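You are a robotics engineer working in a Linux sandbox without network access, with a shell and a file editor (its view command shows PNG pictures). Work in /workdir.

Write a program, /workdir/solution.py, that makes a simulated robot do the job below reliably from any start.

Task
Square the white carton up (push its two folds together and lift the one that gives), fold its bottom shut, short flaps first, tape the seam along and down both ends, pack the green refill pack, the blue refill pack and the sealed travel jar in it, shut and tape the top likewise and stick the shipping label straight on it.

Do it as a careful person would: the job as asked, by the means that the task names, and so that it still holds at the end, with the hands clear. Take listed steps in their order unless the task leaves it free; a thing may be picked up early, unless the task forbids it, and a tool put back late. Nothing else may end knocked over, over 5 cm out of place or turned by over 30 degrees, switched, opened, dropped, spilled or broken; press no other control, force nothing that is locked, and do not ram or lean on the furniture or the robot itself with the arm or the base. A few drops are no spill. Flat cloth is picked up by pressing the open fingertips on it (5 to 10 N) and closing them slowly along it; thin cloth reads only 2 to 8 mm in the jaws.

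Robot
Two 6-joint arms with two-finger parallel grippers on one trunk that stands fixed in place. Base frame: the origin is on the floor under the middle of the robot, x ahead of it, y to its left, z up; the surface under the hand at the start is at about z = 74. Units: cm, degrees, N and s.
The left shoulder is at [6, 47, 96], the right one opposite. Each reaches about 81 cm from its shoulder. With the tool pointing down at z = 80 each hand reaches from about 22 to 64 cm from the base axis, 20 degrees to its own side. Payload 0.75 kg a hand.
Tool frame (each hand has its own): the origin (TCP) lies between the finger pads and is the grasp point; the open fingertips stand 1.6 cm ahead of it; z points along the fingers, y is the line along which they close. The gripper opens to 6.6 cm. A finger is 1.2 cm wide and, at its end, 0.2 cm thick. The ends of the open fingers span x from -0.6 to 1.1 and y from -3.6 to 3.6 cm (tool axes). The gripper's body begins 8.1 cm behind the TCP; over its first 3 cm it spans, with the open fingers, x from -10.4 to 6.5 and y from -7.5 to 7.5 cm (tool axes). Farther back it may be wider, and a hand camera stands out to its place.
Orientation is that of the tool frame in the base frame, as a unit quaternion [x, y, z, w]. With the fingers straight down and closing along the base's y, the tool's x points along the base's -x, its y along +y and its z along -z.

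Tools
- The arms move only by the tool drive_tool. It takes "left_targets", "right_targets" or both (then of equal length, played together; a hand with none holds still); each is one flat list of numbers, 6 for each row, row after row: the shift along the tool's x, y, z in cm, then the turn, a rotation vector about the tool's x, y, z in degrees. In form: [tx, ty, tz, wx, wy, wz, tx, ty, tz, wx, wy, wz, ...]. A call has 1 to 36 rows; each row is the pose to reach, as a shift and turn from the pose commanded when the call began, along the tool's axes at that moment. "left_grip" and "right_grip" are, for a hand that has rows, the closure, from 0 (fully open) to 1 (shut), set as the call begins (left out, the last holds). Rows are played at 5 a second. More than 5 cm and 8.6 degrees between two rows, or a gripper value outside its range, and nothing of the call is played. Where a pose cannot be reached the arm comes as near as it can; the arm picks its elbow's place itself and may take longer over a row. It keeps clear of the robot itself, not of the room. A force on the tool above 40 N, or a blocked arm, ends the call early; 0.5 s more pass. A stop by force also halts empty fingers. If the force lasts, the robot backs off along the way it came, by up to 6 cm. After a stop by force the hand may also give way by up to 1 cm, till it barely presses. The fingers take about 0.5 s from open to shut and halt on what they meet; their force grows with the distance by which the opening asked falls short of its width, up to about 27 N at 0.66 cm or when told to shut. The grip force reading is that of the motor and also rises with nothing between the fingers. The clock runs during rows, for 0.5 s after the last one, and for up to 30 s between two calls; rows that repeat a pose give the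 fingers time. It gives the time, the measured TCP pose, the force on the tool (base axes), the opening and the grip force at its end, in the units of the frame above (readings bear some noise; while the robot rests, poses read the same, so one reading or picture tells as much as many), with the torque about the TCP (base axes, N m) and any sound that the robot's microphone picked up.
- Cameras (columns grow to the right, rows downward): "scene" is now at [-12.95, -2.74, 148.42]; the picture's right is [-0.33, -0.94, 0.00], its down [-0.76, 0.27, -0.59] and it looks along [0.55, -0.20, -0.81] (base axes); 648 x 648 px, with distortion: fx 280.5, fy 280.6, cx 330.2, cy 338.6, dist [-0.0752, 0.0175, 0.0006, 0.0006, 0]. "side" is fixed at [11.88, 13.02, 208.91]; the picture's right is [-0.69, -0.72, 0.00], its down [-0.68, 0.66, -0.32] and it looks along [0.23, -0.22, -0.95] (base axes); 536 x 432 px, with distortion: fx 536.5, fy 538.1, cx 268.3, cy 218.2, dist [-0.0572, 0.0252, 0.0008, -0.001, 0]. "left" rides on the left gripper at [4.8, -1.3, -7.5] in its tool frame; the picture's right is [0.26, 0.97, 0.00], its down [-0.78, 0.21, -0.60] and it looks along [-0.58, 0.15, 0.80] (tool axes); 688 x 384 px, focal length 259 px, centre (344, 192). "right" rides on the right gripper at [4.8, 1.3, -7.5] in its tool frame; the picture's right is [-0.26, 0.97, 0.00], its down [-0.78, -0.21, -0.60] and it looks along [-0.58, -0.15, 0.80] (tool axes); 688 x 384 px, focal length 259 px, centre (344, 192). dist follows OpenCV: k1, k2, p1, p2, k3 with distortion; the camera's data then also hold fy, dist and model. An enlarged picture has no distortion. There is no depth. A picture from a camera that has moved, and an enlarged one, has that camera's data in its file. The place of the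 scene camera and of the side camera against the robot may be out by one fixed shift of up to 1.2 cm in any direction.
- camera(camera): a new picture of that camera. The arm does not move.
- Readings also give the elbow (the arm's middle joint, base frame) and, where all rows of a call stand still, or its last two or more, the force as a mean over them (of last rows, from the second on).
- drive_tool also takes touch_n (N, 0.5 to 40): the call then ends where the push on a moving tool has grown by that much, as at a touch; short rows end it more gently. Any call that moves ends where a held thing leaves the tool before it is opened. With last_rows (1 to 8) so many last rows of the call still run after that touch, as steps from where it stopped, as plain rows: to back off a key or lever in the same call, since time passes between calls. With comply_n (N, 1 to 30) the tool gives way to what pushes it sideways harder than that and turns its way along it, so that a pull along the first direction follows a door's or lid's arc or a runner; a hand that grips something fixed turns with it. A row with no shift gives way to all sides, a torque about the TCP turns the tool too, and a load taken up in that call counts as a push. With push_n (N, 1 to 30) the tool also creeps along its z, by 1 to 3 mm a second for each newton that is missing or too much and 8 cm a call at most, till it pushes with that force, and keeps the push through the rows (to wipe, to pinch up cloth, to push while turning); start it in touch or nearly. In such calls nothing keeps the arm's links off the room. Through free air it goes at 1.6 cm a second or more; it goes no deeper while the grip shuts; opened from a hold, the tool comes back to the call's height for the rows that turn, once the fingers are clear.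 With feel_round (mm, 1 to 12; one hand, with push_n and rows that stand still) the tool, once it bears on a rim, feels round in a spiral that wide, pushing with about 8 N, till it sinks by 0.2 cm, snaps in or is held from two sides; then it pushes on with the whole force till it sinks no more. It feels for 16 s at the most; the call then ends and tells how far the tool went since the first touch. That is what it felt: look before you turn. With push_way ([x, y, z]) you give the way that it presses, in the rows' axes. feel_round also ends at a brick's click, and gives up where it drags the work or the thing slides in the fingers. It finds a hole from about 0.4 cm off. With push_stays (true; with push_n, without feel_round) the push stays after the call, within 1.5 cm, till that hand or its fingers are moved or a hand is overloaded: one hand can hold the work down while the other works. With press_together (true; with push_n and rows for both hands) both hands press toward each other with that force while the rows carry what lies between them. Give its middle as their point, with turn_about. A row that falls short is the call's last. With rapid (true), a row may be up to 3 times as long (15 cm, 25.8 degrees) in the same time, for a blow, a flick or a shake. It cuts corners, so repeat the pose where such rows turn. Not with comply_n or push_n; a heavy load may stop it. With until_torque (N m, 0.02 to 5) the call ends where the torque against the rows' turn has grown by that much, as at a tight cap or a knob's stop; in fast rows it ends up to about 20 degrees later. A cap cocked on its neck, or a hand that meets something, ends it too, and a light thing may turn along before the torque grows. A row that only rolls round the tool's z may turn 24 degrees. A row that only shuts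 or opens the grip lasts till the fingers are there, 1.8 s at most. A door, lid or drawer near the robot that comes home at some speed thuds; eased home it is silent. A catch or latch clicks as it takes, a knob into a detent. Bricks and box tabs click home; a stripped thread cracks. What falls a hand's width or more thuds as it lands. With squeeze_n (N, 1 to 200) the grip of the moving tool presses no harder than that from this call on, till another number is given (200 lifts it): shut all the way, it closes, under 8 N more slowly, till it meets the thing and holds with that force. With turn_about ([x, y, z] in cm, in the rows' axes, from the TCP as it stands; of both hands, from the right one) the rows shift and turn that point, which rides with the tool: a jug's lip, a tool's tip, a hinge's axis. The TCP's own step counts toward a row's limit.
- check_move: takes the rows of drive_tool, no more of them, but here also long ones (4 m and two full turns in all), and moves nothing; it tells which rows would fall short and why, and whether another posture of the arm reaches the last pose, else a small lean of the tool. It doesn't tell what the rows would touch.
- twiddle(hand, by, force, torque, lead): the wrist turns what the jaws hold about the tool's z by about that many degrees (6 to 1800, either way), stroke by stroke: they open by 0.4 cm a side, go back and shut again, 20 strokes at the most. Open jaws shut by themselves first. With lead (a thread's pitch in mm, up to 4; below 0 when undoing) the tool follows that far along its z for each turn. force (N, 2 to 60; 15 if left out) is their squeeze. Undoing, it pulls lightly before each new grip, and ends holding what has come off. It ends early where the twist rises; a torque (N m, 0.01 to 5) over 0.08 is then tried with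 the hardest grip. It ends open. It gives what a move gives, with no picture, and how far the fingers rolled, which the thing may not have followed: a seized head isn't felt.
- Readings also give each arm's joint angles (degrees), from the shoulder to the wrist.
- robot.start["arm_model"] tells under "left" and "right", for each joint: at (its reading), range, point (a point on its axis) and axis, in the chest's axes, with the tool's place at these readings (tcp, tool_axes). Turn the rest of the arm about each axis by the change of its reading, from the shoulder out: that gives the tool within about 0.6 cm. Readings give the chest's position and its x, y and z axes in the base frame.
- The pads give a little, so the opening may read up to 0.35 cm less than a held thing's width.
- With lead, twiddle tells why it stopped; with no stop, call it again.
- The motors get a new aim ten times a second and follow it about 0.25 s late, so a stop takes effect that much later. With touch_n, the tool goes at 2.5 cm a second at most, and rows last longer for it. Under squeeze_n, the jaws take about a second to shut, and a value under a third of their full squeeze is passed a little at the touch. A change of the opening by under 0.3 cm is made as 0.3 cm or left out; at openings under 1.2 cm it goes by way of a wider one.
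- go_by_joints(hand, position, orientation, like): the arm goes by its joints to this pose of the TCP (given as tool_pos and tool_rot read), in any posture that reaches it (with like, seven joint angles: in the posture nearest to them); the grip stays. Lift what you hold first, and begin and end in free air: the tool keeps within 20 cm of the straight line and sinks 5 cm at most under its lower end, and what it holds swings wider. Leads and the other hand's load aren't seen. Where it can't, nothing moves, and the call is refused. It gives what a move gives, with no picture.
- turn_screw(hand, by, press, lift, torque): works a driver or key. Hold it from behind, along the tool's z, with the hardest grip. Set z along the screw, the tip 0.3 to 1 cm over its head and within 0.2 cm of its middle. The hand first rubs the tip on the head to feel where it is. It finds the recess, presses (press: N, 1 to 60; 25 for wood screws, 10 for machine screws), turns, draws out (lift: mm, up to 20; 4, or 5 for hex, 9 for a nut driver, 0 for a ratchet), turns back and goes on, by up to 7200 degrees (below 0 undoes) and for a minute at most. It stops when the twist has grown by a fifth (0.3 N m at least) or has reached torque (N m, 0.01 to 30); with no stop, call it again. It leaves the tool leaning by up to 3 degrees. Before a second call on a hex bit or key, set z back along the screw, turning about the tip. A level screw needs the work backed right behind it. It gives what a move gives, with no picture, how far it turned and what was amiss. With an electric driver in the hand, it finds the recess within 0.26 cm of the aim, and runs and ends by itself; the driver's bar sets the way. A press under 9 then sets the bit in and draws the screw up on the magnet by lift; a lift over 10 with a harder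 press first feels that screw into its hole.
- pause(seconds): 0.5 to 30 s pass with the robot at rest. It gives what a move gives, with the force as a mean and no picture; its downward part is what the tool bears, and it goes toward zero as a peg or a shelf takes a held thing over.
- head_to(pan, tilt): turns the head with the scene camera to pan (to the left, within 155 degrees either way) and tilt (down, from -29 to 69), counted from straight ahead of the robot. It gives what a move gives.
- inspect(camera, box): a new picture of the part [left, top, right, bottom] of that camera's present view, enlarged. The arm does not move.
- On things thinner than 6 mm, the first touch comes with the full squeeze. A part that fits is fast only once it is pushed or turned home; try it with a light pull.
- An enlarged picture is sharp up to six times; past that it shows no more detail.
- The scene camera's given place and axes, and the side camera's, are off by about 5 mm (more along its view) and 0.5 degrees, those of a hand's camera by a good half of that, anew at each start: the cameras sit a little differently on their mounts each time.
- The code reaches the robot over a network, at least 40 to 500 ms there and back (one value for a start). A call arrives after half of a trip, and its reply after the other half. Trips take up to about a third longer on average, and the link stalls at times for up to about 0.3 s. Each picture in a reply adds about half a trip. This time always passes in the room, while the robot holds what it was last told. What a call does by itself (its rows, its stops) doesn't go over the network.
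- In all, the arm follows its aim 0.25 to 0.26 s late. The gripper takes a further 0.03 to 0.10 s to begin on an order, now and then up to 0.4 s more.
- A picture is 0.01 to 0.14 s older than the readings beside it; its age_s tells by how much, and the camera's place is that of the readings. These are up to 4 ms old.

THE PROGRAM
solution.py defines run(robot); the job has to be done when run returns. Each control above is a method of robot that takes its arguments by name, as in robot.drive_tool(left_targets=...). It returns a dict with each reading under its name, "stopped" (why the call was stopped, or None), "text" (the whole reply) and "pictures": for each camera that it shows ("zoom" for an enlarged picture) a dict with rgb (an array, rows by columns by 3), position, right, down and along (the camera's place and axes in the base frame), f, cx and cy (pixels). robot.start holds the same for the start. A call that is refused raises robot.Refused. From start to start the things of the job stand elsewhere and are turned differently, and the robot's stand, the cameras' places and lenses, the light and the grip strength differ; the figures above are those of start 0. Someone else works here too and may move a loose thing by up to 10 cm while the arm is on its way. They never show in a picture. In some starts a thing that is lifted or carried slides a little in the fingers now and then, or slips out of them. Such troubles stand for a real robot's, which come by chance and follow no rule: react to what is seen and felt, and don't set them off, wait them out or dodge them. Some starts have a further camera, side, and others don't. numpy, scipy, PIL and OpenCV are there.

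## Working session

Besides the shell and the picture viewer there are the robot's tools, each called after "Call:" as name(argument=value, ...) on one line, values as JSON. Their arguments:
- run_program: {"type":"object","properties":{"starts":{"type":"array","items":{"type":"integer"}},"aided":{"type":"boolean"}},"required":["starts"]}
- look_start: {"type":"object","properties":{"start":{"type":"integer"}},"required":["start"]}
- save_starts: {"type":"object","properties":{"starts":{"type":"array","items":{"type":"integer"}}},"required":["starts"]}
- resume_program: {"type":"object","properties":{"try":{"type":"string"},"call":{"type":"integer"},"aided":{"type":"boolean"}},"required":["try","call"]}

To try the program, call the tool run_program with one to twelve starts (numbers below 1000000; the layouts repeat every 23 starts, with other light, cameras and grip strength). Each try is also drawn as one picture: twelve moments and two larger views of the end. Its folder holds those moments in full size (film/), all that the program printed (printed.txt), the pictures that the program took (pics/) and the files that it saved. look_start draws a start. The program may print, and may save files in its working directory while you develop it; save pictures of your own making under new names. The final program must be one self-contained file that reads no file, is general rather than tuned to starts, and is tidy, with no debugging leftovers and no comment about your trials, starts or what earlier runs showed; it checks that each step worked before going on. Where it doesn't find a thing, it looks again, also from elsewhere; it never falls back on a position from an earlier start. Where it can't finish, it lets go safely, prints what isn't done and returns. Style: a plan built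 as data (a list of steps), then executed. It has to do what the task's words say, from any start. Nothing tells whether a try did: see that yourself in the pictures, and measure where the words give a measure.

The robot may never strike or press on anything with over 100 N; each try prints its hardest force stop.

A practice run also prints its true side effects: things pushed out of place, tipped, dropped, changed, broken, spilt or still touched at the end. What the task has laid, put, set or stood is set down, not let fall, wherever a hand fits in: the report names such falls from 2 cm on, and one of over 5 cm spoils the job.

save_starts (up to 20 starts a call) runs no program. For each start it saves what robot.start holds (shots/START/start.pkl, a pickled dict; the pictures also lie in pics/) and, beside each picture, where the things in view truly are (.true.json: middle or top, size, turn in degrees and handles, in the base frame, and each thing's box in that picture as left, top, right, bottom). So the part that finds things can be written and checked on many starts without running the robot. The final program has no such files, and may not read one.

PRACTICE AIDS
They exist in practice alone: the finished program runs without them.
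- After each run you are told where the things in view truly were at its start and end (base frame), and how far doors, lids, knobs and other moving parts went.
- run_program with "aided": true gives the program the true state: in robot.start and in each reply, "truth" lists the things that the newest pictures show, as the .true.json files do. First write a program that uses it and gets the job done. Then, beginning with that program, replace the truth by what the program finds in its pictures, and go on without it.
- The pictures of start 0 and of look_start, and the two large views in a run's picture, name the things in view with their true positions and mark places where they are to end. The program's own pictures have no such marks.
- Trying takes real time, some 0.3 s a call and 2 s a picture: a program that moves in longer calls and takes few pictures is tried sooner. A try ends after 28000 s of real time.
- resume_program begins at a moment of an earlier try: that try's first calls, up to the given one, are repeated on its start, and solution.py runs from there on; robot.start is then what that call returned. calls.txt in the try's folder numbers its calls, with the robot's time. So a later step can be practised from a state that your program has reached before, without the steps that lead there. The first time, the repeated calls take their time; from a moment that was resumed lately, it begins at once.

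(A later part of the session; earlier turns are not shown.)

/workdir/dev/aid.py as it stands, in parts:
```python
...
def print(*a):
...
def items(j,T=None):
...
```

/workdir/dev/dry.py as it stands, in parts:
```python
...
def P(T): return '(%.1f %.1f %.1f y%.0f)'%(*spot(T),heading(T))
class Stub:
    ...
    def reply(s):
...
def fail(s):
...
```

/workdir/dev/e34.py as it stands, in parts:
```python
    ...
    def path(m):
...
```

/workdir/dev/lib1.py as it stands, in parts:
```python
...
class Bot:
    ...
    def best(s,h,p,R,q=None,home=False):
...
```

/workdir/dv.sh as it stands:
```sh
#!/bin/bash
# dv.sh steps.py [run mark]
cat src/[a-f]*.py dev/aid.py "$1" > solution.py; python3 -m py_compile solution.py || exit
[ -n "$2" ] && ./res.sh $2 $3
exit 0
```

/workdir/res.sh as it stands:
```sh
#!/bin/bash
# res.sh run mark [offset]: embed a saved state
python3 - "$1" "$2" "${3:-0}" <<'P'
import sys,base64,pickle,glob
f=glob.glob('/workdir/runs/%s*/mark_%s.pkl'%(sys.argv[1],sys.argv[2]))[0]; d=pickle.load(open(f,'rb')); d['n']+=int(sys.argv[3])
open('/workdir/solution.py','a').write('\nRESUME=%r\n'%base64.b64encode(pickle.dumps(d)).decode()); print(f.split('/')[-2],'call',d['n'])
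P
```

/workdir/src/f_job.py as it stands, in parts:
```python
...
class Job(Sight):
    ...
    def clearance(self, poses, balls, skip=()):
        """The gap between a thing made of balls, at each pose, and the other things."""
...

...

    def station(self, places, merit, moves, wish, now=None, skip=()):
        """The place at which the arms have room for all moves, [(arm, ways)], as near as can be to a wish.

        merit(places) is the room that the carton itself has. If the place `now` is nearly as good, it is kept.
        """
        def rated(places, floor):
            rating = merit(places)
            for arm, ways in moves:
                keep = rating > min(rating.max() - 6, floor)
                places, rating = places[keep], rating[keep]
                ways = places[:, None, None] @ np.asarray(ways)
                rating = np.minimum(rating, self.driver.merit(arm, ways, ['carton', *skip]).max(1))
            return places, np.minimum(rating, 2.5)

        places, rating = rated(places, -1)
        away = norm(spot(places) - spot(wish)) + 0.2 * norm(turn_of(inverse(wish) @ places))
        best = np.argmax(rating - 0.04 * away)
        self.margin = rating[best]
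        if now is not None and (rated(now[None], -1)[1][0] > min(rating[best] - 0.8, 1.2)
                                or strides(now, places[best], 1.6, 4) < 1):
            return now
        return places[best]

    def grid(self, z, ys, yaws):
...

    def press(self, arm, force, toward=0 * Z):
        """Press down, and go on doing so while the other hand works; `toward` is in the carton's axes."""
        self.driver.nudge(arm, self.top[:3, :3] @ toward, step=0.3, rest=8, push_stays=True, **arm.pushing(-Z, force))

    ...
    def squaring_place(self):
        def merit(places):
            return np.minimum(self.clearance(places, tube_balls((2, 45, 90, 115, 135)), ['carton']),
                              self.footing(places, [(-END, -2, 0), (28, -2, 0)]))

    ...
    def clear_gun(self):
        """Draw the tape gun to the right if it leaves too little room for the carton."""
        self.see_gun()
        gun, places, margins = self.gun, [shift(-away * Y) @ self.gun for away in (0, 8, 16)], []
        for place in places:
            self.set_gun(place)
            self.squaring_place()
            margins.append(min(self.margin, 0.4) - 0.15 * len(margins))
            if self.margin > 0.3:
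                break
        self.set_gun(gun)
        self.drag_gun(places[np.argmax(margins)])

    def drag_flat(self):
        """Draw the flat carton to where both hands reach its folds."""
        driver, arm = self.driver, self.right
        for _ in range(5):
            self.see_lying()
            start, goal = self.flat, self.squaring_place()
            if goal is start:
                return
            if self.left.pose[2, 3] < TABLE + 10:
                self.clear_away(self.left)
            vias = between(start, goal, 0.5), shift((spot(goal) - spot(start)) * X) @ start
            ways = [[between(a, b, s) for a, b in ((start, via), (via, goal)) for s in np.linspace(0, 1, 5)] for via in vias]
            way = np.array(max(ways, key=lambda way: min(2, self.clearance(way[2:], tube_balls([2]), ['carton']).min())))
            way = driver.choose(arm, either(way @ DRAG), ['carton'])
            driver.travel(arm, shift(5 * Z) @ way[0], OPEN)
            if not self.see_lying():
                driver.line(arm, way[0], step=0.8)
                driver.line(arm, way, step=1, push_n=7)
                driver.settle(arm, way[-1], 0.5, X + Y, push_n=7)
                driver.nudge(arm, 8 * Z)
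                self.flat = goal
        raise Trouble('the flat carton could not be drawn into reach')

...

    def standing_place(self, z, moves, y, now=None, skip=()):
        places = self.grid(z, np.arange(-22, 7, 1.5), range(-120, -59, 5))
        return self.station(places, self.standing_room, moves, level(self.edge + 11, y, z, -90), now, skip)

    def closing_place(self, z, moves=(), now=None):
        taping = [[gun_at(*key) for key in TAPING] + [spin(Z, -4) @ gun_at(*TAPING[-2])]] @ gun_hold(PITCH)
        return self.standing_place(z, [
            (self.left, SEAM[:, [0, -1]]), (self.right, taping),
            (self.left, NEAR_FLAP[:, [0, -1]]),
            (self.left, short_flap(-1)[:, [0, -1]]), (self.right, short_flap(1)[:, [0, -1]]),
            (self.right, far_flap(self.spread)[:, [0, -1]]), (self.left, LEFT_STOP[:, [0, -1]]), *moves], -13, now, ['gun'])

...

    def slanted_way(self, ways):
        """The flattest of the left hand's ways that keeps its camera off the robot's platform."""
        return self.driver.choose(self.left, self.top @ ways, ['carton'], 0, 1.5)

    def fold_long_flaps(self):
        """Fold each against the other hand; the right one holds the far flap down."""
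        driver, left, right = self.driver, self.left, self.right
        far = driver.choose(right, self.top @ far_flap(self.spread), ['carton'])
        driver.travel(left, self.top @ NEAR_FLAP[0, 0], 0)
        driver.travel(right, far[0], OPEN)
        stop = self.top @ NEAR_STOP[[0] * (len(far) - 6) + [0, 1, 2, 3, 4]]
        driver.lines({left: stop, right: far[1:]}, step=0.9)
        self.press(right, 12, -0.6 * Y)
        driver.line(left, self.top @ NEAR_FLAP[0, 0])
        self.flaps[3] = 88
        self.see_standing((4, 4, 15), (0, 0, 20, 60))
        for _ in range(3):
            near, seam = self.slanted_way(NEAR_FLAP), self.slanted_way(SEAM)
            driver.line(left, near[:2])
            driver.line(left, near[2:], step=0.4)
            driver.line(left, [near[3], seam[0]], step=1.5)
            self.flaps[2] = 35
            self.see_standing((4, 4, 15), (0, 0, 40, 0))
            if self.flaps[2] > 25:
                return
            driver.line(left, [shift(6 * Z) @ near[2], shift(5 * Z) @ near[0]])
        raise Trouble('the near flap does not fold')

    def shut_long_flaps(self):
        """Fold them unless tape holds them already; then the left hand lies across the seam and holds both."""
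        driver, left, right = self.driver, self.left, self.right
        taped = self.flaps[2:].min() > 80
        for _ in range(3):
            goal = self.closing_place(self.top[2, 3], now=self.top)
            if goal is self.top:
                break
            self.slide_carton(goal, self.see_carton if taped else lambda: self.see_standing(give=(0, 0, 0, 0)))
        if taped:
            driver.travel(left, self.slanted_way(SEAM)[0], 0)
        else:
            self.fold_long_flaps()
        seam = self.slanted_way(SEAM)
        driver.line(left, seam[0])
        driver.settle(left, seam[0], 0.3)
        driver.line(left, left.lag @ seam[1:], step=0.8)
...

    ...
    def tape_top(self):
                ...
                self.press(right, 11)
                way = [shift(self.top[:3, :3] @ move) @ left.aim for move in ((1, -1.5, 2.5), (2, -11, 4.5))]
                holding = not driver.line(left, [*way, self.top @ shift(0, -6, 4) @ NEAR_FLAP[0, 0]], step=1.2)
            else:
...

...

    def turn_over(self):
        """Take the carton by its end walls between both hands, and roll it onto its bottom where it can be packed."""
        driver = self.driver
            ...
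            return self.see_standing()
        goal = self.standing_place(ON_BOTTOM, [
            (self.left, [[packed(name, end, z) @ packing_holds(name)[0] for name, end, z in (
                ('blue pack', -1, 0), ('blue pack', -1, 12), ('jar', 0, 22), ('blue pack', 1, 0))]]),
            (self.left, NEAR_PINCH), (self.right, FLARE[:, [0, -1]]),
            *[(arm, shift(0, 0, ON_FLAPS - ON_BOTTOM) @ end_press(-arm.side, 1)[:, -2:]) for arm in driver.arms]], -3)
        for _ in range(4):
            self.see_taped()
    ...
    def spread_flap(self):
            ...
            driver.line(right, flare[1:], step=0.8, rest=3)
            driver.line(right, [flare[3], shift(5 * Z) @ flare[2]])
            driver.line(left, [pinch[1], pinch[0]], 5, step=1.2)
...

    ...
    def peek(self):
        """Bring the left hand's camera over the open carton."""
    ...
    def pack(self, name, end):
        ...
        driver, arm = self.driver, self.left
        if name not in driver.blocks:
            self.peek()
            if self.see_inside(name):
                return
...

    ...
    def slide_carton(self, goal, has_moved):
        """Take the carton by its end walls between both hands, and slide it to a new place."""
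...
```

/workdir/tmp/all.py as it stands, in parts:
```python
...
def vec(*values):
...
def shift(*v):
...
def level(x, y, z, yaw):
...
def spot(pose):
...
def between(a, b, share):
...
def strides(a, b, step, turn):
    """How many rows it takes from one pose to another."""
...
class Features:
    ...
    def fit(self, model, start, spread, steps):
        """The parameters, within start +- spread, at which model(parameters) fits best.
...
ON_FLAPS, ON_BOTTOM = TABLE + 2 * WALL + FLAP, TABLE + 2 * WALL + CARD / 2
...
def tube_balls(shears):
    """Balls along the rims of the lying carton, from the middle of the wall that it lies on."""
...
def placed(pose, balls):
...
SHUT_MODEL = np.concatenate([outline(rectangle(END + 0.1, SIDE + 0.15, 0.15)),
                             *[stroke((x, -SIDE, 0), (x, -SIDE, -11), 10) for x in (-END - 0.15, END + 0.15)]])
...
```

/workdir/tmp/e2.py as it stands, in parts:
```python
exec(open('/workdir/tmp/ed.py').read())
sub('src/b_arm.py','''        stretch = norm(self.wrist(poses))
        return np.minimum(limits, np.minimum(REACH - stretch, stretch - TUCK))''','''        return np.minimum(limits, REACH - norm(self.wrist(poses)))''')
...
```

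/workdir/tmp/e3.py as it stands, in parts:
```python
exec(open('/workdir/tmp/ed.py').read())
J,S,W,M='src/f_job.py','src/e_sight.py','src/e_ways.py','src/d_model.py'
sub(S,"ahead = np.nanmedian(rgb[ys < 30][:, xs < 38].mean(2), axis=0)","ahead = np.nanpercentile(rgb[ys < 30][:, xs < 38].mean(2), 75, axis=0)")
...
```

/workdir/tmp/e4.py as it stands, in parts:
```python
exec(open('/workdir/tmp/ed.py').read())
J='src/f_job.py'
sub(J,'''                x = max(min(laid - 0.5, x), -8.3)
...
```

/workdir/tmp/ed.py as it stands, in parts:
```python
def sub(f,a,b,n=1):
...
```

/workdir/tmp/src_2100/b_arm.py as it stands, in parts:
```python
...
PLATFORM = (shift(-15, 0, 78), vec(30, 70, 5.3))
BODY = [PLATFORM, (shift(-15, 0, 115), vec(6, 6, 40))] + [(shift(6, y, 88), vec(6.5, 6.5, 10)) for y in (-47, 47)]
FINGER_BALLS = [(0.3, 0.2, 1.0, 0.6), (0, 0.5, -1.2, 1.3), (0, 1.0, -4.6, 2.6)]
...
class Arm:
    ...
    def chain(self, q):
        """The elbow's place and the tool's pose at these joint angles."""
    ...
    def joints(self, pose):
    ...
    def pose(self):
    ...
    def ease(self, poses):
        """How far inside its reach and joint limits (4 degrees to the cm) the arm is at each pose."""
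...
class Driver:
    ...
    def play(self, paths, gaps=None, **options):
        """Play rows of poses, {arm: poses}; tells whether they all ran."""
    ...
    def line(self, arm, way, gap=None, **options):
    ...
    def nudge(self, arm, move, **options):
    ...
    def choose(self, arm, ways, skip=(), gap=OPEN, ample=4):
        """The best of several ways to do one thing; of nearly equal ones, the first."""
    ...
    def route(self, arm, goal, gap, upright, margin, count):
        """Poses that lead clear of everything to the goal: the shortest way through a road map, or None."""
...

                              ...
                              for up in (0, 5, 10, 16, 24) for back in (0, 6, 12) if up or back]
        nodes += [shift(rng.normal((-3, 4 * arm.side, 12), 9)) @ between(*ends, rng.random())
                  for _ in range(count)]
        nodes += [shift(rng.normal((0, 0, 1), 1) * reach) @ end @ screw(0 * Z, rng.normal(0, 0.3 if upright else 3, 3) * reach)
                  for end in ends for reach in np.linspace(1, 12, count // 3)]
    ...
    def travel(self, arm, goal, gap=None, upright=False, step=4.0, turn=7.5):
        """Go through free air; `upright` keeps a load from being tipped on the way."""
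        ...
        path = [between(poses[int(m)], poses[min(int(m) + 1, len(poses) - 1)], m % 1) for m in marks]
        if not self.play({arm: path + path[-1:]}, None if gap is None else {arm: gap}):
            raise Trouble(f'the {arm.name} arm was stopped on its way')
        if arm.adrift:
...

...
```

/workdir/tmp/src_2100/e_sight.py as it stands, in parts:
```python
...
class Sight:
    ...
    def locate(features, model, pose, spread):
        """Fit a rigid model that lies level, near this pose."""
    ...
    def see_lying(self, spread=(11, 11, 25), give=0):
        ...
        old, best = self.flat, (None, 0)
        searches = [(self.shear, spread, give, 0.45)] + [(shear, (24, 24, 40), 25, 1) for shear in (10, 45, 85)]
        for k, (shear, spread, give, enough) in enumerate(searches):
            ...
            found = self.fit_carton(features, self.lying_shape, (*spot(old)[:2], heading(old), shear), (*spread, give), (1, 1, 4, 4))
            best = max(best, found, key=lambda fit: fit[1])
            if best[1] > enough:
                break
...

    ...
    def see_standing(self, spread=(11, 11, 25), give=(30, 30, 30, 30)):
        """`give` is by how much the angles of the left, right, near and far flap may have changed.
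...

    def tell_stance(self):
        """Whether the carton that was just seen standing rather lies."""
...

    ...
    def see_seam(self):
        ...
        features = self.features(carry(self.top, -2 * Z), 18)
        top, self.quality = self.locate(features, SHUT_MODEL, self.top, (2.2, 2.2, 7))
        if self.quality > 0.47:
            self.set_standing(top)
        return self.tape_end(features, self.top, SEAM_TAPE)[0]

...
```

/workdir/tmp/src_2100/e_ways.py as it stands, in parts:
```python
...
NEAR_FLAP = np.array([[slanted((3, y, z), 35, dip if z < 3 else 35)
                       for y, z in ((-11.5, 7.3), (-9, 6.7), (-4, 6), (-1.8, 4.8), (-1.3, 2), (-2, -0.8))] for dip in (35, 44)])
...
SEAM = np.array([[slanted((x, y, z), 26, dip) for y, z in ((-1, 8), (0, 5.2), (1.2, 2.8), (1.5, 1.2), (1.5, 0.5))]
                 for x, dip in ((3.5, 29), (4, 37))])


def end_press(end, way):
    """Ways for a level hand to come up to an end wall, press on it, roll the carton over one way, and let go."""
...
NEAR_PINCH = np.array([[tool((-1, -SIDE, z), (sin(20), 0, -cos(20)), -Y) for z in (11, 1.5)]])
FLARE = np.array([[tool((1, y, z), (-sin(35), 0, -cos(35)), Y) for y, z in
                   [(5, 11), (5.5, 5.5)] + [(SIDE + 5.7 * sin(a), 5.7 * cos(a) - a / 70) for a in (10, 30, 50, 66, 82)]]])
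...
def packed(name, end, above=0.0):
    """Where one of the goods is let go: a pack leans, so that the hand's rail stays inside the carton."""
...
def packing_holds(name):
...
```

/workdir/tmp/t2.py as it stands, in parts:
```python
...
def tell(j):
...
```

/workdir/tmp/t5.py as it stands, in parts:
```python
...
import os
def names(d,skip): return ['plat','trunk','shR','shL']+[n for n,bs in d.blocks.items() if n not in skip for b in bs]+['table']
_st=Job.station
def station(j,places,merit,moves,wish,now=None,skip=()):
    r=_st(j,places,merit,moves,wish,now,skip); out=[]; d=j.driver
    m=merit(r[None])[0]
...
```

View /workdir/tmp/m.png

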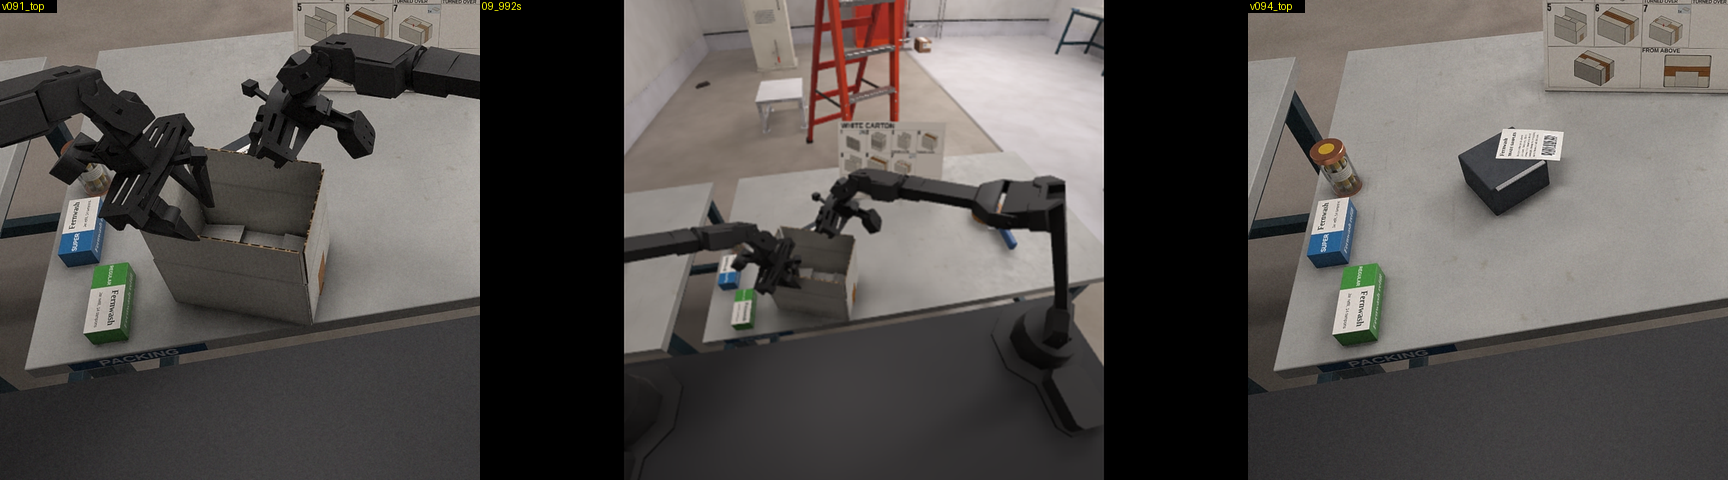

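```bash
cd /workdir; cp -r src tmp/src_2200; cat > tmp/e1.py <<'EOF'
exec(open('/workdir/tmp/ed.py').read())
J='src/f_job.py'
# 1: left hand leaves the seam
sub(J,'''    def press(self, arm, force, toward=0 * Z):''','''    def lift_off(self, arm, aside=0 * Z):
        """Raise a hand that presses, whose command lies well below it, till it is free; `aside` is in the carton's axes."""
        height = arm.pose[2, 3]
        for _ in range(5):
            if arm.pose[2, 3] < height + 1:
                self.driver.nudge(arm, self.top[:3, :3] @ aside + 1.5 * Z, step=1, rest=2)
        arm.sent = arm.resting

    def press(self, arm, force, toward=0 * Z):''')
sub(J,'''                way = [shift(self.top[:3, :3] @ move) @ left.aim for move in ((1, -1.5, 2.5), (2, -11, 4.5))]
''','''                self.lift_off(left, 0.4 * X)
                way = [shift(self.top[:3, :3] @ move) @ left.aim for move in ((0.5, -2, 0.8), (1, -10, 3.5))]
''')
# 2: slanted ways
sub(J,'''    def slanted_way(self, ways):
        """The flattest of the left hand's ways that keeps its camera off the robot's platform."""
        return self.driver.choose(self.left, self.top @ ways, ['carton'], 0, 1.5)
''','''    def slanted_way(self, ways, sink=0):
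        """The flattest of the left hand's ways that keeps its camera off the robot, with its command sunk so far."""
        ways = self.top @ ways
        room = self.driver.room(self.left, shift(-sink * Z) @ ways[:, -1], gap=0)[:, :len(BODY)].min(1)
        merit = np.minimum(room, 0.8) + np.minimum(self.left.ease(ways).min(1) + 0.5, 0)
        return ways[np.argmax(merit > merit.max() - 0.2)]
''')
sub(J,"near, seam = self.slanted_way(NEAR_FLAP), self.slanted_way(SEAM)","near, seam = self.slanted_way(NEAR_FLAP), self.slanted_way(SEAM, SINK)")
sub(J,"driver.travel(left, self.slanted_way(SEAM)[0], 0)","driver.travel(left, self.slanted_way(SEAM, SINK)[0], 0)")
sub(J,"        seam = self.slanted_way(SEAM)\n","        seam = self.slanted_way(SEAM, SINK)\n")
sub(J,"(self.left, SEAM[:, [0, -1]]), (self.right, taping),","(self.left, [shift(0, 0, 0), shift(0, -0.7, -SINK)] @ SEAM[:, [0, -1]]), (self.right, taping),")
W='src/e_ways.py'
sub(W,'''                 for x, dip in ((3.5, 29), (4, 37))])
''','''                 for x, dip in ((3.5, 29), (4, 37), (4.5, 44))])
SINK = 2.2                         # how far below the seam the command lies while the left hand presses on it
''')
# 3: body
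B='src/b_arm.py'
sub(B,"BODY = [PLATFORM, (shift(-15, 0, 115), vec(6, 6, 40))] + [(shift(6, y, 88), vec(6.5, 6.5, 10)) for y in (-47, 47)]",
"""BODY = [PLATFORM, (shift(-15, 0, 78), vec(31.2, 70, 4.4)), (shift(-15, 0, 115), vec(6, 6, 40)),
        *[(shift(6, y, 88), vec(6.5, 6.5, 10)) for y in (-47, 47)]]""")
sub(B,'''        if not self.play({arm: path + path[-1:]}, None if gap is None else {arm: gap}):
            raise''','''        ran = self.play({arm: path + path[-1:]}, None if gap is None else {arm: gap})
        if not ran and (self.reply['stopped'] or strides(arm.pose, goal, 2, 5) > 1):
            raise''')
# 5: flare, packing place
sub(J,"driver.line(right, [flare[3], shift(5 * Z) @ flare[2]])","driver.line(right, [flare[3], shift(7 * Z) @ flare[2]], 2.5)")
sub(J,"def station(self, places, merit, moves, wish, now=None, skip=()):","def station(self, places, merit, moves, wish, now=None, skip=(), enough=1.2):")
sub(J,"merit(places) is the room that the carton itself has. If the place `now` is nearly as good, it is kept.","merit(places) is the room that the carton itself has. If the place `now` has enough or nearly as much, it is kept.")
sub(J,"min(rating[best] - 0.8, 1.2)","min(rating[best] - 0.8, enough)")
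sub(J,'''    def standing_place(self, z, moves, y, now=None, skip=()):
        places = self.grid(z, np.arange(-22, 7, 1.5), range(-120, -59, 5))
        return self.station(places, self.standing_room, moves, level(self.edge + 11, y, z, -90), now, skip)
''','''    def standing_place(self, z, moves, y, **options):
        places = self.grid(z, np.arange(-22, 7, 1.5), range(-120, -59, 5))
        return self.station(places, self.standing_room, moves, level(self.edge + 11, y, z, -90), **options)

    def set_right(self, place, has_moved):
        """Slide the standing carton till place(now) keeps it where it is."""
        for _ in range(3):
            goal = place(self.top)
            if goal is self.top:
                return
            self.slide_carton(goal, has_moved)
''')
sub(J,"*moves], -13, now, ['gun'])","*moves], -13, now=now, skip=['gun'])")
sub(J,'''        for _ in range(3):
            goal = self.closing_place(self.top[2, 3], now=self.top)
            if goal is self.top:
                break
            self.slide_carton(goal, self.see_carton if taped else lambda: self.see_standing(give=(0, 0, 0, 0)))
''','''        self.set_right(lambda now: self.closing_place(now[2, 3], now=now), self.see_carton if taped else self.follow_standing)
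''')
sub(J,'''    def turn_over(self):
''','''    def packing_place(self, now=None, moves=()):
        return self.standing_place(ON_BOTTOM, [
            (self.left, [[packed(name, end, z) @ packing_holds(name)[0] for name, end, z in (
                ('blue pack', -1, 0), ('blue pack', -1, 12), ('jar', 0, 22), ('blue pack', 1, 0))]]),
            (self.left, NEAR_PINCH), (self.right, FLARE[:, [0, -1]]), *moves], -3, now=now, enough=-0.6)

    def turn_over(self):
''')
sub(J,'''        goal = self.standing_place(ON_BOTTOM, [
            (self.left, [[packed(name, end, z) @ packing_holds(name)[0] for name, end, z in (
                ('blue pack', -1, 0), ('blue pack', -1, 12), ('jar', 0, 22), ('blue pack', 1, 0))]]),
            (self.left, NEAR_PINCH), (self.right, FLARE[:, [0, -1]]),
            *[(arm, shift(0, 0, ON_FLAPS - ON_BOTTOM) @ end_press(-arm.side, 1)[:, -2:]) for arm in driver.arms]], -3)
''','''        goal = self.packing_place(moves=[(arm, shift(0, 0, ON_FLAPS - ON_BOTTOM) @ end_press(-arm.side, 1)[:, -2:])
                                         for arm in driver.arms])
''')
sub(J,'''        for _ in range(5):
            pinch, flare =''','''        for _ in range(5):
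            self.set_right(self.packing_place, self.follow_standing)
            pinch, flare =''')
sub(J,'''        if name not in driver.blocks:
            self.peek()
''','''        self.set_right(self.packing_place, self.follow_standing)
        if name not in driver.blocks:
            self.peek()
''')
s=open(J).read().replace("self.see_standing(give=(0, 0, 0, 0))","self.follow_standing()"); open(J,'w').write(s)
S='src/e_sight.py'
sub(S,'''    def tell_stance(self):''','''    def follow_standing(self):
        """The same for a carton whose flaps have not been touched."""
        return self.see_standing(give=(0, 0, 0, 0))

    def tell_stance(self):''')
sub(S,'''        top, self.quality = self.locate(features, SHUT_MODEL, self.top, (2.2, 2.2, 7))
''','''        top, self.quality = self.locate(features, SHUT_MODEL, self.top, (2.2, 2.2, 7))
        if self.quality < 0.3:
            top, self.quality = self.locate(features, SHUT_MODEL, self.top, (5, 5, 30))
''')
# 4: gun drag, lying search
sub(J,"[shift(-away * Y) @ self.gun for away in (0, 8, 16)], []","[shift(-away * Y) @ self.gun for away in (0, 8, 16, 24) if away < 17 or self.gun[1, 3] > -48], []")
sub(J,"self.clearance(places, tube_balls((2, 45, 90, 115, 135)), ['carton'])","self.clearance(places, np.r_[tube_balls((2, 45, 90)), placed(shift(-1.5 * X), tube_balls((115, 135)))], ['carton'])")
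sub(S,"for shear in (10, 45, 85)]","for shear in (10, 45, 85, 120)]")
sub(S,'''            best = max(best, found, key=lambda fit: fit[1])
''','''            best = found if found[1] > best[1] + 0.05 * (k > 0) else best
''')
EOF
python3 tmp/e1.py && sed -i "s/return \['plat','trunk','shR','shL'\]/return ['plat','front','trunk','shR','shL']/; s/def station(j,places,merit,moves,wish,now=None,skip=()):/def station(j,places,merit,moves,wish,now=None,skip=(),enough=1.2):/; s/r=_st(j,places,merit,moves,wish,now,skip)/r=_st(j,places,merit,moves,wish,now,skip,enough)/" tmp/t5.py; grep -n "follow_standing" src/*.py | wc -l; cat tmp/t2.py | head -30; time ./dry.sh tmp/t5.py 330
```

```text
7
exec(open('/workdir/dev/dry.py').read())
def why(j,arm,ways,skip=()):
    ways=np.array(ways); d=j.driver
    for w in ways.reshape(-1,*ways.shape[-3:]):
        b=arm.balls(w,OPEN); g={n:box_gap(x,b).min() for n,x in [*[('body%d'%k,(x[0],x[1]+1.5)) for k,x in enumerate(BODY)],*[(n+'.'*k,x) for n,xs in d.blocks.items() if n not in skip for k,x in enumerate(xs)]] if n not in skip}; g['table']=(b[...,6:,2]-b[...,6:,3]).min()-74; n=min(g,key=g.get)
        print('  ease',arm.ease(w),'q5',arm.joints(w)[:,4].round(),'q6',arm.joints(w)[:,5].round(),'r',norm(arm.wrist(w)).round(),n,'%.1f'%g[n])
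def tell(j):
    arm,goal,gap,up=j.driver.last; d=j.driver; o=d.other(arm)
    for n,p in(('from',arm.aim),('to',goal)):
        b=arm.balls(p,gap); g={n:box_gap(x,b).min() for n,x in [*[('body%d'%k,(x[0],x[1]+1.5)) for k,x in enumerate(BODY)],*[(n+'.'*k,x) for n,xs in d.blocks.items() for k,x in enumerate(xs)]]}; g['table']=(b[:,2]-b[:,3]).min()-74; g['other']=ball_gap(b,o.balls(o.pose))-1
        print('  ',arm.name,n,spot(p),'z',p[:3,2],'q',arm.joints(p).round(),'ease %.1f'%arm.ease(p),{k:round(v,1) for k,v in g.items() if v<3})
 0 e26 lab(55 3) gun0 squar74 (40.0 -17.0 74.0 y-80) own 0.7 4r:plat0.8; closi93 (34.0 -13.0 93.7 y-90) 0l:ease0.8@0 r58 1r:ease0.8@0 r58; closi86 (32.5 -11.5 86.3 y-90) own 0.8 0l:ease0.3@0 r59 1r:plat0.8,front0.4 5r:ease0.6@0 r58 
 1 e25 lab(55 9) gun0 squar74 (36.9 -14.0 74.0 y-90) own 0.7 4r:plat0.7; closi93 (33.9 -13.0 93.7 y-90) 0l:ease0.8@0 r58 1r:ease0.8@0 r58; closi86 (32.4 -11.5 86.3 y-90) own 0.8 0l:ease0.3@0 r59 1r:plat0.7,front0.4 5r:ease0.7@0 r58 
 2 e22 lab(50 9) gun-8 squar74 (40.0 -17.5 74.0 y-90) own 0.4 4r:plat0.9; closi86 (33.5 -13.0 86.3 y-90) 0l:plat0.8,front0.5,ease0.6@0 r58 5r:ease0.4@0 r59 
 3 e22 lab(52 11) gun0 squar74 (36.5 -9.0 74.0 y-62) own -0.2 1r:gun-0.1; closi86 (33.5 -13.0 86.3 y-90) 0l:plat0.8,front0.5,ease0.6@0 r58 5r:ease0.4@0 r59 
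 4 e22 lab(47 14) gun0 squar74 (41.8 -15.2 74.0 y-83) 0l:label0.3,ease0.9@0 r47 1r:gun0.6; closi86 (33.5 -13.0 86.3 y-90) 0l:plat0.8,front0.5,ease0.6@0 r58 5r:ease0.4@0 r59 
 5 e22 lab(58 10) gun0 closi86 (33.5 -13.0 86.3 y-90) 0l:plat0.8,front0.5,ease0.6@0 r58 5r:ease0.4@0 r59 
 6 e25 lab(53 3) gun0 squar74 (39.2 -25.0 74.0 y-92) 0l:label0.8 4r:plat0.7,front0.7,shR0.6; closi93 (33.2 -13.0 93.7 y-90) 0l:ease0.9@0 r58; closi86 (33.2 -13.0 86.3 y-90) 0l:plat0.6,front0.3,ease0.6@0 r58 1r:front0.9 5r:ease0.7@0 r58 
 7 e22 lab(47 9) gun-16 squar74 (39.5 -26.0 74.0 y-96) 0l:ease1.0@0 r57 4r:plat0.7,front0.8; closi86 (33.5 -13.0 86.3 y-90) 0l:plat0.8,front0.5,ease0.6@0 r58 5r:ease0.4@0 r59 
 8 e22 lab(47 15) gun0 squar74 (39.0 -17.0 74.0 y-83) 0l:feede0.8 1r:gun0.5 4r:plat0.7; closi86 (30.0 -10.0 86.3 y-85) own 1.0 0l:plat0.4,ease0.9@0 r58 5r:ease0.4@0 r59 
 9 e22 lab(53 6) gun-8 squar74 (42.5 -25.0 74.0 y-88) 0l:feede0.7,label0.7,ease0.6@1 r54 4r:plat0.7; closi86 (33.5 -13.0 86.3 y-90) 0l:plat0.8,front0.5,ease0.6@0 r58 5r:ease0.4@0 r59 
10 e22 lab(43 11) gun-16 squar74 (39.5 -21.0 74.0 y-75) own 0.8 1r:gun0.8 4r:shR0.8; packi86 (29.0 0.5 86.3 y-85) own 0.4 0l:ease0.5@2 r58; closi86 (33.5 -13.0 86.3 y-90) 0l:plat0.8,front0.5,ease0.6@0 r58 5r:ease0.4@0 r59; label86 (33.5 -13.0 86.3 y-90) own 0.9  !!take_label[]: no free way for the left arm [2247, 437]
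11 e25 lab(55 11) gun-16 squar74 (38.4 -25.0 74.0 y-58) own 0.7 0l:ease0.8@1 r51; closi93 (33.9 -13.0 93.7 y-90) 0l:ease0.8@0 r58 1r:ease0.8@0 r58; closi86 (32.4 -11.5 86.3 y-90) own 0.8 0l:ease0.3@0 r59 1r:plat0.7,front0.4 5r:ease0.7@0 r58 
12 e22 lab(50 14) gun-8 squar74 (40.0 -12.5 74.0 y-90) own 0.4; closi86 (33.5 -13.0 86.3 y-90) 0l:plat0.8,front0.5,ease0.6@0 r58 5r:ease0.4@0 r59 
13 e30 lab(63 -5) gun0 closi93 (35.3 -13.0 93.7 y-90) own 0.2 0l:ease0.5@0 r58 1r:ease0.3@0 r59 5r:ease0.6@0 r58; packi86 (39.8 6.5 86.3 y-110) own 0.6; closi86 (36.8 -16.0 86.3 y-95) own 0.4 0l:ease0.3@0 r59 1r:plat0.6,front0.3 5r:ease0.2@0 r59 
14 e22 lab(56 14) gun0 closi86 (30.0 -10.0 86.3 y-85) own 1.0 0l:plat0.4,ease0.9@0 r58 5r:ease0.4@0 r59 
15 e22 lab(57 2) gun0 closi86 (33.5 -13.0 86.3 y-90) 0l:plat0.8,front0.5,ease0.6@0 r58 5r:ease0.4@0 r59 
16 e25 lab(58 15) gun0 closi93 (33.8 -13.0 93.7 y-90) 0l:ease0.8@0 r58 1r:ease0.9@0 r58; closi86 (32.3 -11.5 86.3 y-90) own 0.8 0l:ease0.4@0 r59 1r:plat0.6,front0.3 5r:ease0.8@0 r58 
17 e30 lab(60 8) gun0 closi93 (35.3 -13.0 93.7 y-90) own 0.2 0l:ease0.5@0 r58 1r:ease0.3@0 r59 5r:ease0.6@0 r58; packi86 (39.8 6.5 86.3 y-110) own 0.6; closi86 (36.8 -16.0 86.3 y-95) own 0.4 0l:ease0.3@0 r59 1r:plat0.6,front0.3 5r:ease0.2@0 r59 
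18 e23 lab(47 12) gun-24 squar74 (38.6 -18.0 74.0 y-80) 1r:gun0.5 4r:plat0.7,shR0.6; closi86 (32.6 -11.5 86.3 y-90) 0l:ease0.3@0 r59 1r:plat0.9,front0.5 5r:ease0.5@0 r58 
19 e22 lab(49 -3) gun-8 squar74 (41.0 -28.0 74.0 y-88) own 0.1 0l:label0.3,ease0.2@2 r51 4r:plat0.7; closi86 (33.5 -13.0 86.3 y-90) 0l:plat0.8,front0.5,ease0.6@0 r58 5r:ease0.4@0 r59 
20 e23 lab(42 -0) gun-8 squar74 (38.6 -25.0 74.0 y-76) own 0.1 0l:ease0.1@1 r51 4r:plat0.1,front0.3; closi93 (29.6 -13.0 93.7 y-90) own 0.7; packi86 (28.1 0.5 86.3 y-90) own 0.2; closi86 (29.6 -10.0 86.3 y-85) own 0.4 0l:plat0.3,ease1.0@0 r58 5r:ease0.7@0 r58 
21 e30 lab(56 0) gun0 closi93 (35.3 -13.0 93.7 y-90) own 0.2 0l:ease0.5@0 r58 1r:ease0.3@0 r59 5r:ease0.6@0 r58; packi86 (36.8 5.0 86.3 y-95) own 0.4; closi86 (36.8 -16.0 86.3 y-95) own 0.4 0l:ease0.3@0 r59 1r:plat0.6,front0.3 5r:ease0.2@0 r59; label86 (42.8 -22.0 86.3 y-55) 0l:ease0.7@1 r55 
22 e25 lab(54 15) gun0 squar74 (35.4 -11.0 74.0 y-85) 4r:plat0.7,front0.7; closi93 (33.9 -13.0 93.7 y-90) 0l:ease0.8@0 r58 1r:ease0.8@0 r58; closi86 (32.4 -11.5 86.3 y-90) own 0.8 0l:ease0.3@0 r59 1r:plat0.7,front0.4 5r:ease0.7@0 r58 
real	6m23.884s
user	11m42.963s
sys	0m10.136s
```

```bash
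cd /workdir; sed -n 2247p tmp/all.py; cat > tmp/t6.py <<'EOF'
exec(open('/workdir/tmp/t2.py').read())
j=fail(10); tell(j); print(j.swing,j.margin,P(j.label),P(j.top))
for n,b in j.driver.blocks.items(): print(n,P(b[0][0]),b[0][1])
EOF
python3 tmp/t6.py
```

```text
            driver.travel(arm, self.top @ LABEL_SPOT @ label_pinch(self.swing, 2, 11), step=2)
   left from [39.2  9.5 96.1] z [ 0.9  0.2 -0.4] q [-70.  28.  93.  71.  73. 149.] ease 6.6 {}
   left to [37.  -9.4 98.2] z [-0.2 -0.9 -0.4] q [-48.  38.  70. -73.  49.  -1.] ease 6.2 {}
10 2.1866572444399726 (43.1 10.7 81.5 y26) (33.5 -13.0 86.3 y-90)
feeder (45.4 11.8 77.7 y26) [6.  6.  3.7]
leaflet (78.1 -16.2 83.6 y0) [15. 26. 14.]
carton (33.5 -13.0 72.7 y-90) [11.7  8.2 14. ]
gun (41.1 -52.7 76.9 y20) [9.6 6.7 2.9]
```

```bash
cd /workdir; cat > tmp/e1.py <<'EOF'
exec(open('/workdir/tmp/ed.py').read())
B='src/b_arm.py'
sub(B,'''        nodes += [shift(rng.normal((-3, 4 * arm.side, 12), 9)) @ between(*ends, rng.random())
                  for _ in range(count)]
''','''        first, last = arm.joints(ends)
        middles = [between(*ends, share) if upright or k % 2 else arm.chain(first + share * (last - first))[1]
                   for k, share in enumerate(rng.random(count))]
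        nodes += [shift(rng.normal((-3, 4 * arm.side, 12), 9)) @ middle for middle in middles]
''')
EOF
python3 tmp/e1.py; cat > tmp/t6.py <<'EOF'
exec(open('/workdir/tmp/t2.py').read())
j=fail(10); d=j.driver; arm,goal,gap,up=d.last
for m,c in (2.5, 90), (1.3, 150), (0.4, 240):
    t=time.time(); p=d.route(arm,goal,gap,up,m,c); print(p is not None and (len(p),spot(p)[::8],p[::8,2,2]),time.time()-t)
EOF
python3 tmp/t6.py
```

```text
(74, array([[ 39.2,   9.5,  96.1],
       [ 38.8,   8.8,  98.3],
       [ 38.9,  10.6,  97. ],
       [ 38.3,  10.9,  96.5],
       [ 37.3,   9.9,  97.2],
       [ 36.6,   8. ,  99.6],
       [ 36.2,   6. , 103.6],
       [ 35.4,   1.6, 104.1],
       [ 35.1,  -4.7, 101.7],
       [ 36.7,  -9. ,  98.7]]), array([-0.4, -0.5, -0.7, -0.9, -1. , -1. , -0.9, -0.8, -0.6, -0.4])) 1.0957794189453125
(74, array([[ 39.2,   9.5,  96.1],
       [ 38.7,  10.6,  97.1],
       [ 36.9,   9.9,  98.7],
       [ 34.4,   7.7, 101.8],
       [ 33.4,   5.7, 102.8],
       [ 33.1,   3.4, 103.2],
       [ 33. ,   1.2, 104.4],
       [ 32.4,  -2.6, 103.1],
       [ 33.2,  -6.8, 101.1],
       [ 36.5,  -9.3,  98.6]]), array([-0.4, -0.6, -0.8, -1. , -1. , -1. , -0.9, -0.8, -0.6, -0.4])) 1.480895757675171
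(67, array([[ 39.2,   9.5,  96.1],
       [ 40.4,  11. ,  96.8],
       [ 40.3,  10.6,  98. ],
       [ 39.7,   8.7, 101. ],
       [ 38.8,   6.5, 104.2],
       [ 36.5,   1.2, 101.4],
       [ 34.7,  -3.3, 100. ],
       [ 34.6,  -6.9,  99.4],
       [ 36.3,  -9.1,  98.6]]), array([-0.4, -0.6, -0.8, -1. , -1. , -0.9, -0.8, -0.6, -0.4])) 2.3527560234069824
```

```bash
cd /workdir; cat > dev/s2.py <<'EOF'
LOUD=('tape_top',)
QUIET=1
UPTO=14
EOF
./dv.sh dev/s2.py 149_start1163 10; grep -n "^#\|TROUBLE" runs/149_start1163/log.txt | cut -c1-100 | sed -n 5,14p
```

```text
149_start1163 call 247
24:#5 stand_up done: call 175 t=402 cpu 6 margin 0.2 rss 356
27:#6 fold_short_flaps done: call 188 t=447 cpu 5 margin 0.2 rss 356
31:#7 shut_long_flaps done: call 207 t=505 cpu 5 margin 0.2 rss 356
34:#8 take_gun done: call 222 t=538 cpu 3 margin 0.2 rss 356
37:#9 reach_wall done: call 228 t=552 cpu 2 margin 0.2 rss 356
46:#10 tape_left_wall done: call 247 t=581 cpu 6 margin 0.2 rss 356
96:TROUBLE 11 tape_top () Trouble('the roller has left the carton') [('tape_top', 1953), ('roll', 19
110:TROUBLE 7 shut_long_flaps () Trouble('the carton is not to be seen') [('see_carton', 1201), ('se
122:TROUBLE 7 shut_long_flaps () Trouble('the carton is not to be seen') [('see_carton', 1201), ('se
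133:TROUBLE 7 shut_long_flaps () Trouble('the carton is not to be seen') [('see_carton', 1201), ('se
```

Call:
resume_program(try="149_start1163", call=247, aided=true)

```text
start 1163: the program ran to its end; ended at 1307 s after 347 calls; force stops 0; side effects: none; picture: runs/152_start1163/film.png
truly, at the start (base frame, cm): white carton middle [46.9, -30.2, 74.2], turned -77.0 degrees; refill pack middle [35.0, -9.2, 76.0], turned -98.0 degrees; white carton inside top [41.5, -31.4, 81.8], turned -77.0 degrees; refill pack middle [47.3, -4.1, 76.0], turned 80.0 degrees; sealed travel jar middle [50.5, 15.8, 79.1], turned -137.0 degrees; shipping label middle [63.4, -5.2, 81.5], turned -91.0 degrees; white carton left bottom flap middle [36.8, -28.9, 74.8], turned to 0.0 degrees (shut 90.0, open 0.0); white carton front bottom flap middle [37.2, -32.4, 74.2], turned to 0.0 degrees (shut 90.0, open 0.0); white carton left wall middle [46.1, -26.8, 74.8], turned to 2.0 degrees (shut 90.0, open 0.0); white carton left top flap middle [55.3, -24.6, 74.8], turned to 0.0 degrees (shut 90.0, open 0.0); white carton back bottom flap middle [40.6, -47.0, 75.1], turned to 0.0 degrees (shut 90.0, open 0.0); white carton front top flap middle [56.5, -28.0, 74.2], turned to 0.0 degrees (shut 90.0, open 0.0); white carton back wall middle [50.2, -44.8, 75.1], turned to 178.0 degrees (shut 90.0, open 0.0); label feeder middle [66.0, -5.3, 77.7], turned -91.0 degrees; white carton back top flap middle [59.9, -42.6, 75.1], turned to 0.0 degrees (shut 90.0, open 0.0)
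truly, at the end (base frame, cm): white carton middle [26.6, -14.4, 87.2], turned -85.0 degrees; refill pack middle [57.6, 21.1, 76.0], turned 2.0 degrees; white carton inside top [34.1, -13.8, 92.9], turned -85.0 degrees; refill pack middle [39.8, 28.8, 76.0], turned 2.0 degrees; sealed travel jar middle [59.1, 29.3, 79.1], turned -135.0 degrees; shipping label middle [63.4, -5.2, 81.5], turned -91.0 degrees; blue tape gun middle [50.6, -62.3, 76.9], turned 11.0 degrees
truly, parts that move: white carton left bottom flap turns from 90 (shut) to 0 (open) degrees: 0 at the start, 0 to 172 on the way, 106.6 at the end; white carton front bottom flap turns from 90 (shut) to 0 (open) degrees: 0 at the start, 0 to 91.4 on the way, 91.1 at the end; white carton left wall turns from 90 (shut) to 0 (open) degrees: 2 at the start, 2 to 135 on the way, 89.8 at the end; white carton left top flap turns from 90 (shut) to 0 (open) degrees: 0 at the start, -1.7 to 1.3 on the way, 0.5 at the end; white carton back bottom flap turns from 90 (shut) to 0 (open) degrees: 0 at the start, -3.9 to 91.5 on the way, 91.4 at the end; white carton front top flap turns from 90 (shut) to 0 (open) degrees: 0 at the start, 0 to 1.3 on the way, 0.6 at the end; white carton back wall turns from 90 (shut) to 0 (open) degrees: 178 at the start, 45 to 178 on the way, 90.2 at the end; white carton back top flap turns from 90 (shut) to 0 (open) degrees: 0 at the start, -0.7 to 5.4 on the way, 0 at the end
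TROUBLE 11 tape_top () Trouble('the roller has left the carton') [('tape_top', 1979), ('roll', 1953)] call 263
TROUBLE 11 tape_top () Trouble('the roller has left the carton') [('tape_top', 1979), ('roll', 1953)] call 374
TROUBLE 11 tape_top () Trouble('the left arm cannot reach far enough') [('lines', 326), ('play', 2452), ('play', 293)] call 468
TROUBLE 11 tape_top () Trouble('the roller has left the carton') [('tape_top', 1979), ('roll', 1953)] call 574
end 594 Not done: shut and tape the bottom
```

```bash
cd /workdir; sed -n 1,36p runs/152_start1163/log.txt | cut -c1-220
```

```text
   [248 drive_tool]  ['heard: rip']
     [248] r tip [-3.5  0.6 24.3] err [-0.1  0.1  0.4] F [-5.9  4.  15.1] w 2.2 
   v33 seam (32.6 -13.4 93.7 y-90) q 0.49 laid -9.5  || box [ 0.5  0.4 -0.3] y-0 t2 bbf=91 fbf=89
   v34 held q 0.85 err [ 0.2  0.4 -0.4] grip [-24.8   3.8   0.2] pitch 26 off 0.5 -1.7 | roller [-7.9  0.7  1.2] lean 21 tilt -1.0 yaw 1.7
     [251] r tip [-3.   1.4 25.7] err [ 0.1  0.  -1.1] F [ 11.6  -6.6 -17.1] w 2.2 
     [252] r tip [-2.   1.  24.4] err [-0.6  0.5 -1.3] F [-13.5   8.2   7.8] w 2.2 
     [253] r tip [-3.4  0.4 25.7] err [-0.   0.  -1.1] F [ 10.5  -6.7 -16.4] w 2.2 
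     [254] r tip [-4.3  0.9 25.7] err [ 0.   0.  -1.2] F [ 11.   -6.9 -15.8] w 2.2 
   v35 held q 0.83 err [ 0.   0.1 -0.2] grip [-24.9   3.6   0.1] pitch 25 off -0.6 -0.5 | roller [-8.5  0.4  2.6] lean 19 tilt 0.1 yaw -1.2
     [256] r tip [-4.2  0.8 26. ] err [-0.1 -0.1 -1.1] F [  8.7  -6.  -14.6] w 2.2 
     [257] r tip [-4.2  0.9 26. ] err [-0.2 -0.  -1.1] F [ 3.2 -2.6 -7.3] w 2.2 
   v36 held q 0.83 err [ 0.1  0.3 -0.4] grip [-24.8   3.7   0.1] pitch 25 off -0.3 -1.0 | roller [-8.4 -0.2  2.9] lean 20 tilt -0.9 yaw -3.1
   [259 drive_tool]  ['heard: rip']
     [259] r tip [-4.5  1.1 24.4] err [-0.5  0.2 -1.3] F [-12.8   9.   10.1] w 2.2 
     [260] r tip [-3.5  0.7 24.1] err [-0.2 -0.1  0.4] F [-5.3  3.6 14.5] w 2.2 
   v37 held q 0.83 err [ 0.2  0.7 -0.6] grip [-24.8   3.8   0.1] pitch 25 off -0.1 -0.7 | roller [-8.7 -0.1  1.1] lean 22 tilt -0.0 yaw -3.2
     [262] r tip [-4.5  0.2 22.8] err [-0.4 -0.3  0.5] F [-4.   0.   4.9] w 2.2 
     [263] r tip [-4.   0.5 19.6] err [-1.1 -0.5  0.5] F [-15.1   7.    6.5] w 2.3 
TROUBLE 11 tape_top () Trouble('the roller has left the carton') [('tape_top', 1979), ('roll', 1953)] call 263
   at l tip [ 34.2 -18.3  93.9] err [-0.7 -1.   0.2] F [-0.6 -0.1 17.2] w 0.0 ease 1.9
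   at r tip [ 33.1  -9.4 113.3] err [-0.5  1.1  0.5] F [ 7.  15.1  6.5] w 2.27 ease 8.6
Could not shut and tape the bottom: the roller has left the carton.
   [265 drive_tool]  ['heard: rip']
     [265] r tip [-2.8  1.  29.3] err [0.  0.  0.3] F [ 12.   -8.1 -19. ] w 2.2 
   v39 held q 0.82 err [ 0.  -0.  -0.2] grip [-25.    3.6   0.2] pitch 22 off -0.8 -0.5 | roller [-7.4  0.6  6. ] lean 20 tilt 0.9 yaw -3.8
   [267 drive_tool]  ['heard: snap']
     [267] r tip [48.7 26.5  8.6] err [-0.3 -0.3 -0.9] F [ -7.1 -11.8  -6.6] w 2.2 
     [270] r tip [ 52.7   7.8 -17.4] err [-0.   0.1  0.5] F [-3.7 -8.7 12.1] w 2.2 
     [271] r tip [ 52.8   7.7 -17.8] err [0.1 0.1 0.1] F [-2.4 -3.2  4. ] w 5.5 
     [272] r tip [52.6  7.4 -9.8] err [-0.1 -0.2 -0.9] F [-0.2 -0.7 -7.9] w 5.5 
     [273] r tip [ 56.6 -11.4  12.4] err [-0.  -0.2 -0.3] F [ 0.6  0.5 -6.5] w 5.5 
     [275] r tip [ 56.6 -11.4  12.4] err [-0.  -0.2 -0.3] F [ 1.2 -0.2 -5.3] w 5.5 
   withdrawn right
     [277] l tip [5.  1.6 0.3] err [ 1.  -0.7  0.3] F [-4.6 -2.  16.1] w 3.0 
     [278] l tip [1.5 0.9 4.6] err [ 0.3 -0.2 -5.3] F [20.9  5.8 -3.1] w 3.0 
     [279] l tip [-66.  -10.4  13.5] err [-0.6  0.4  0.8] F [-2.5  6.2  4. ] w 3.0 
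```

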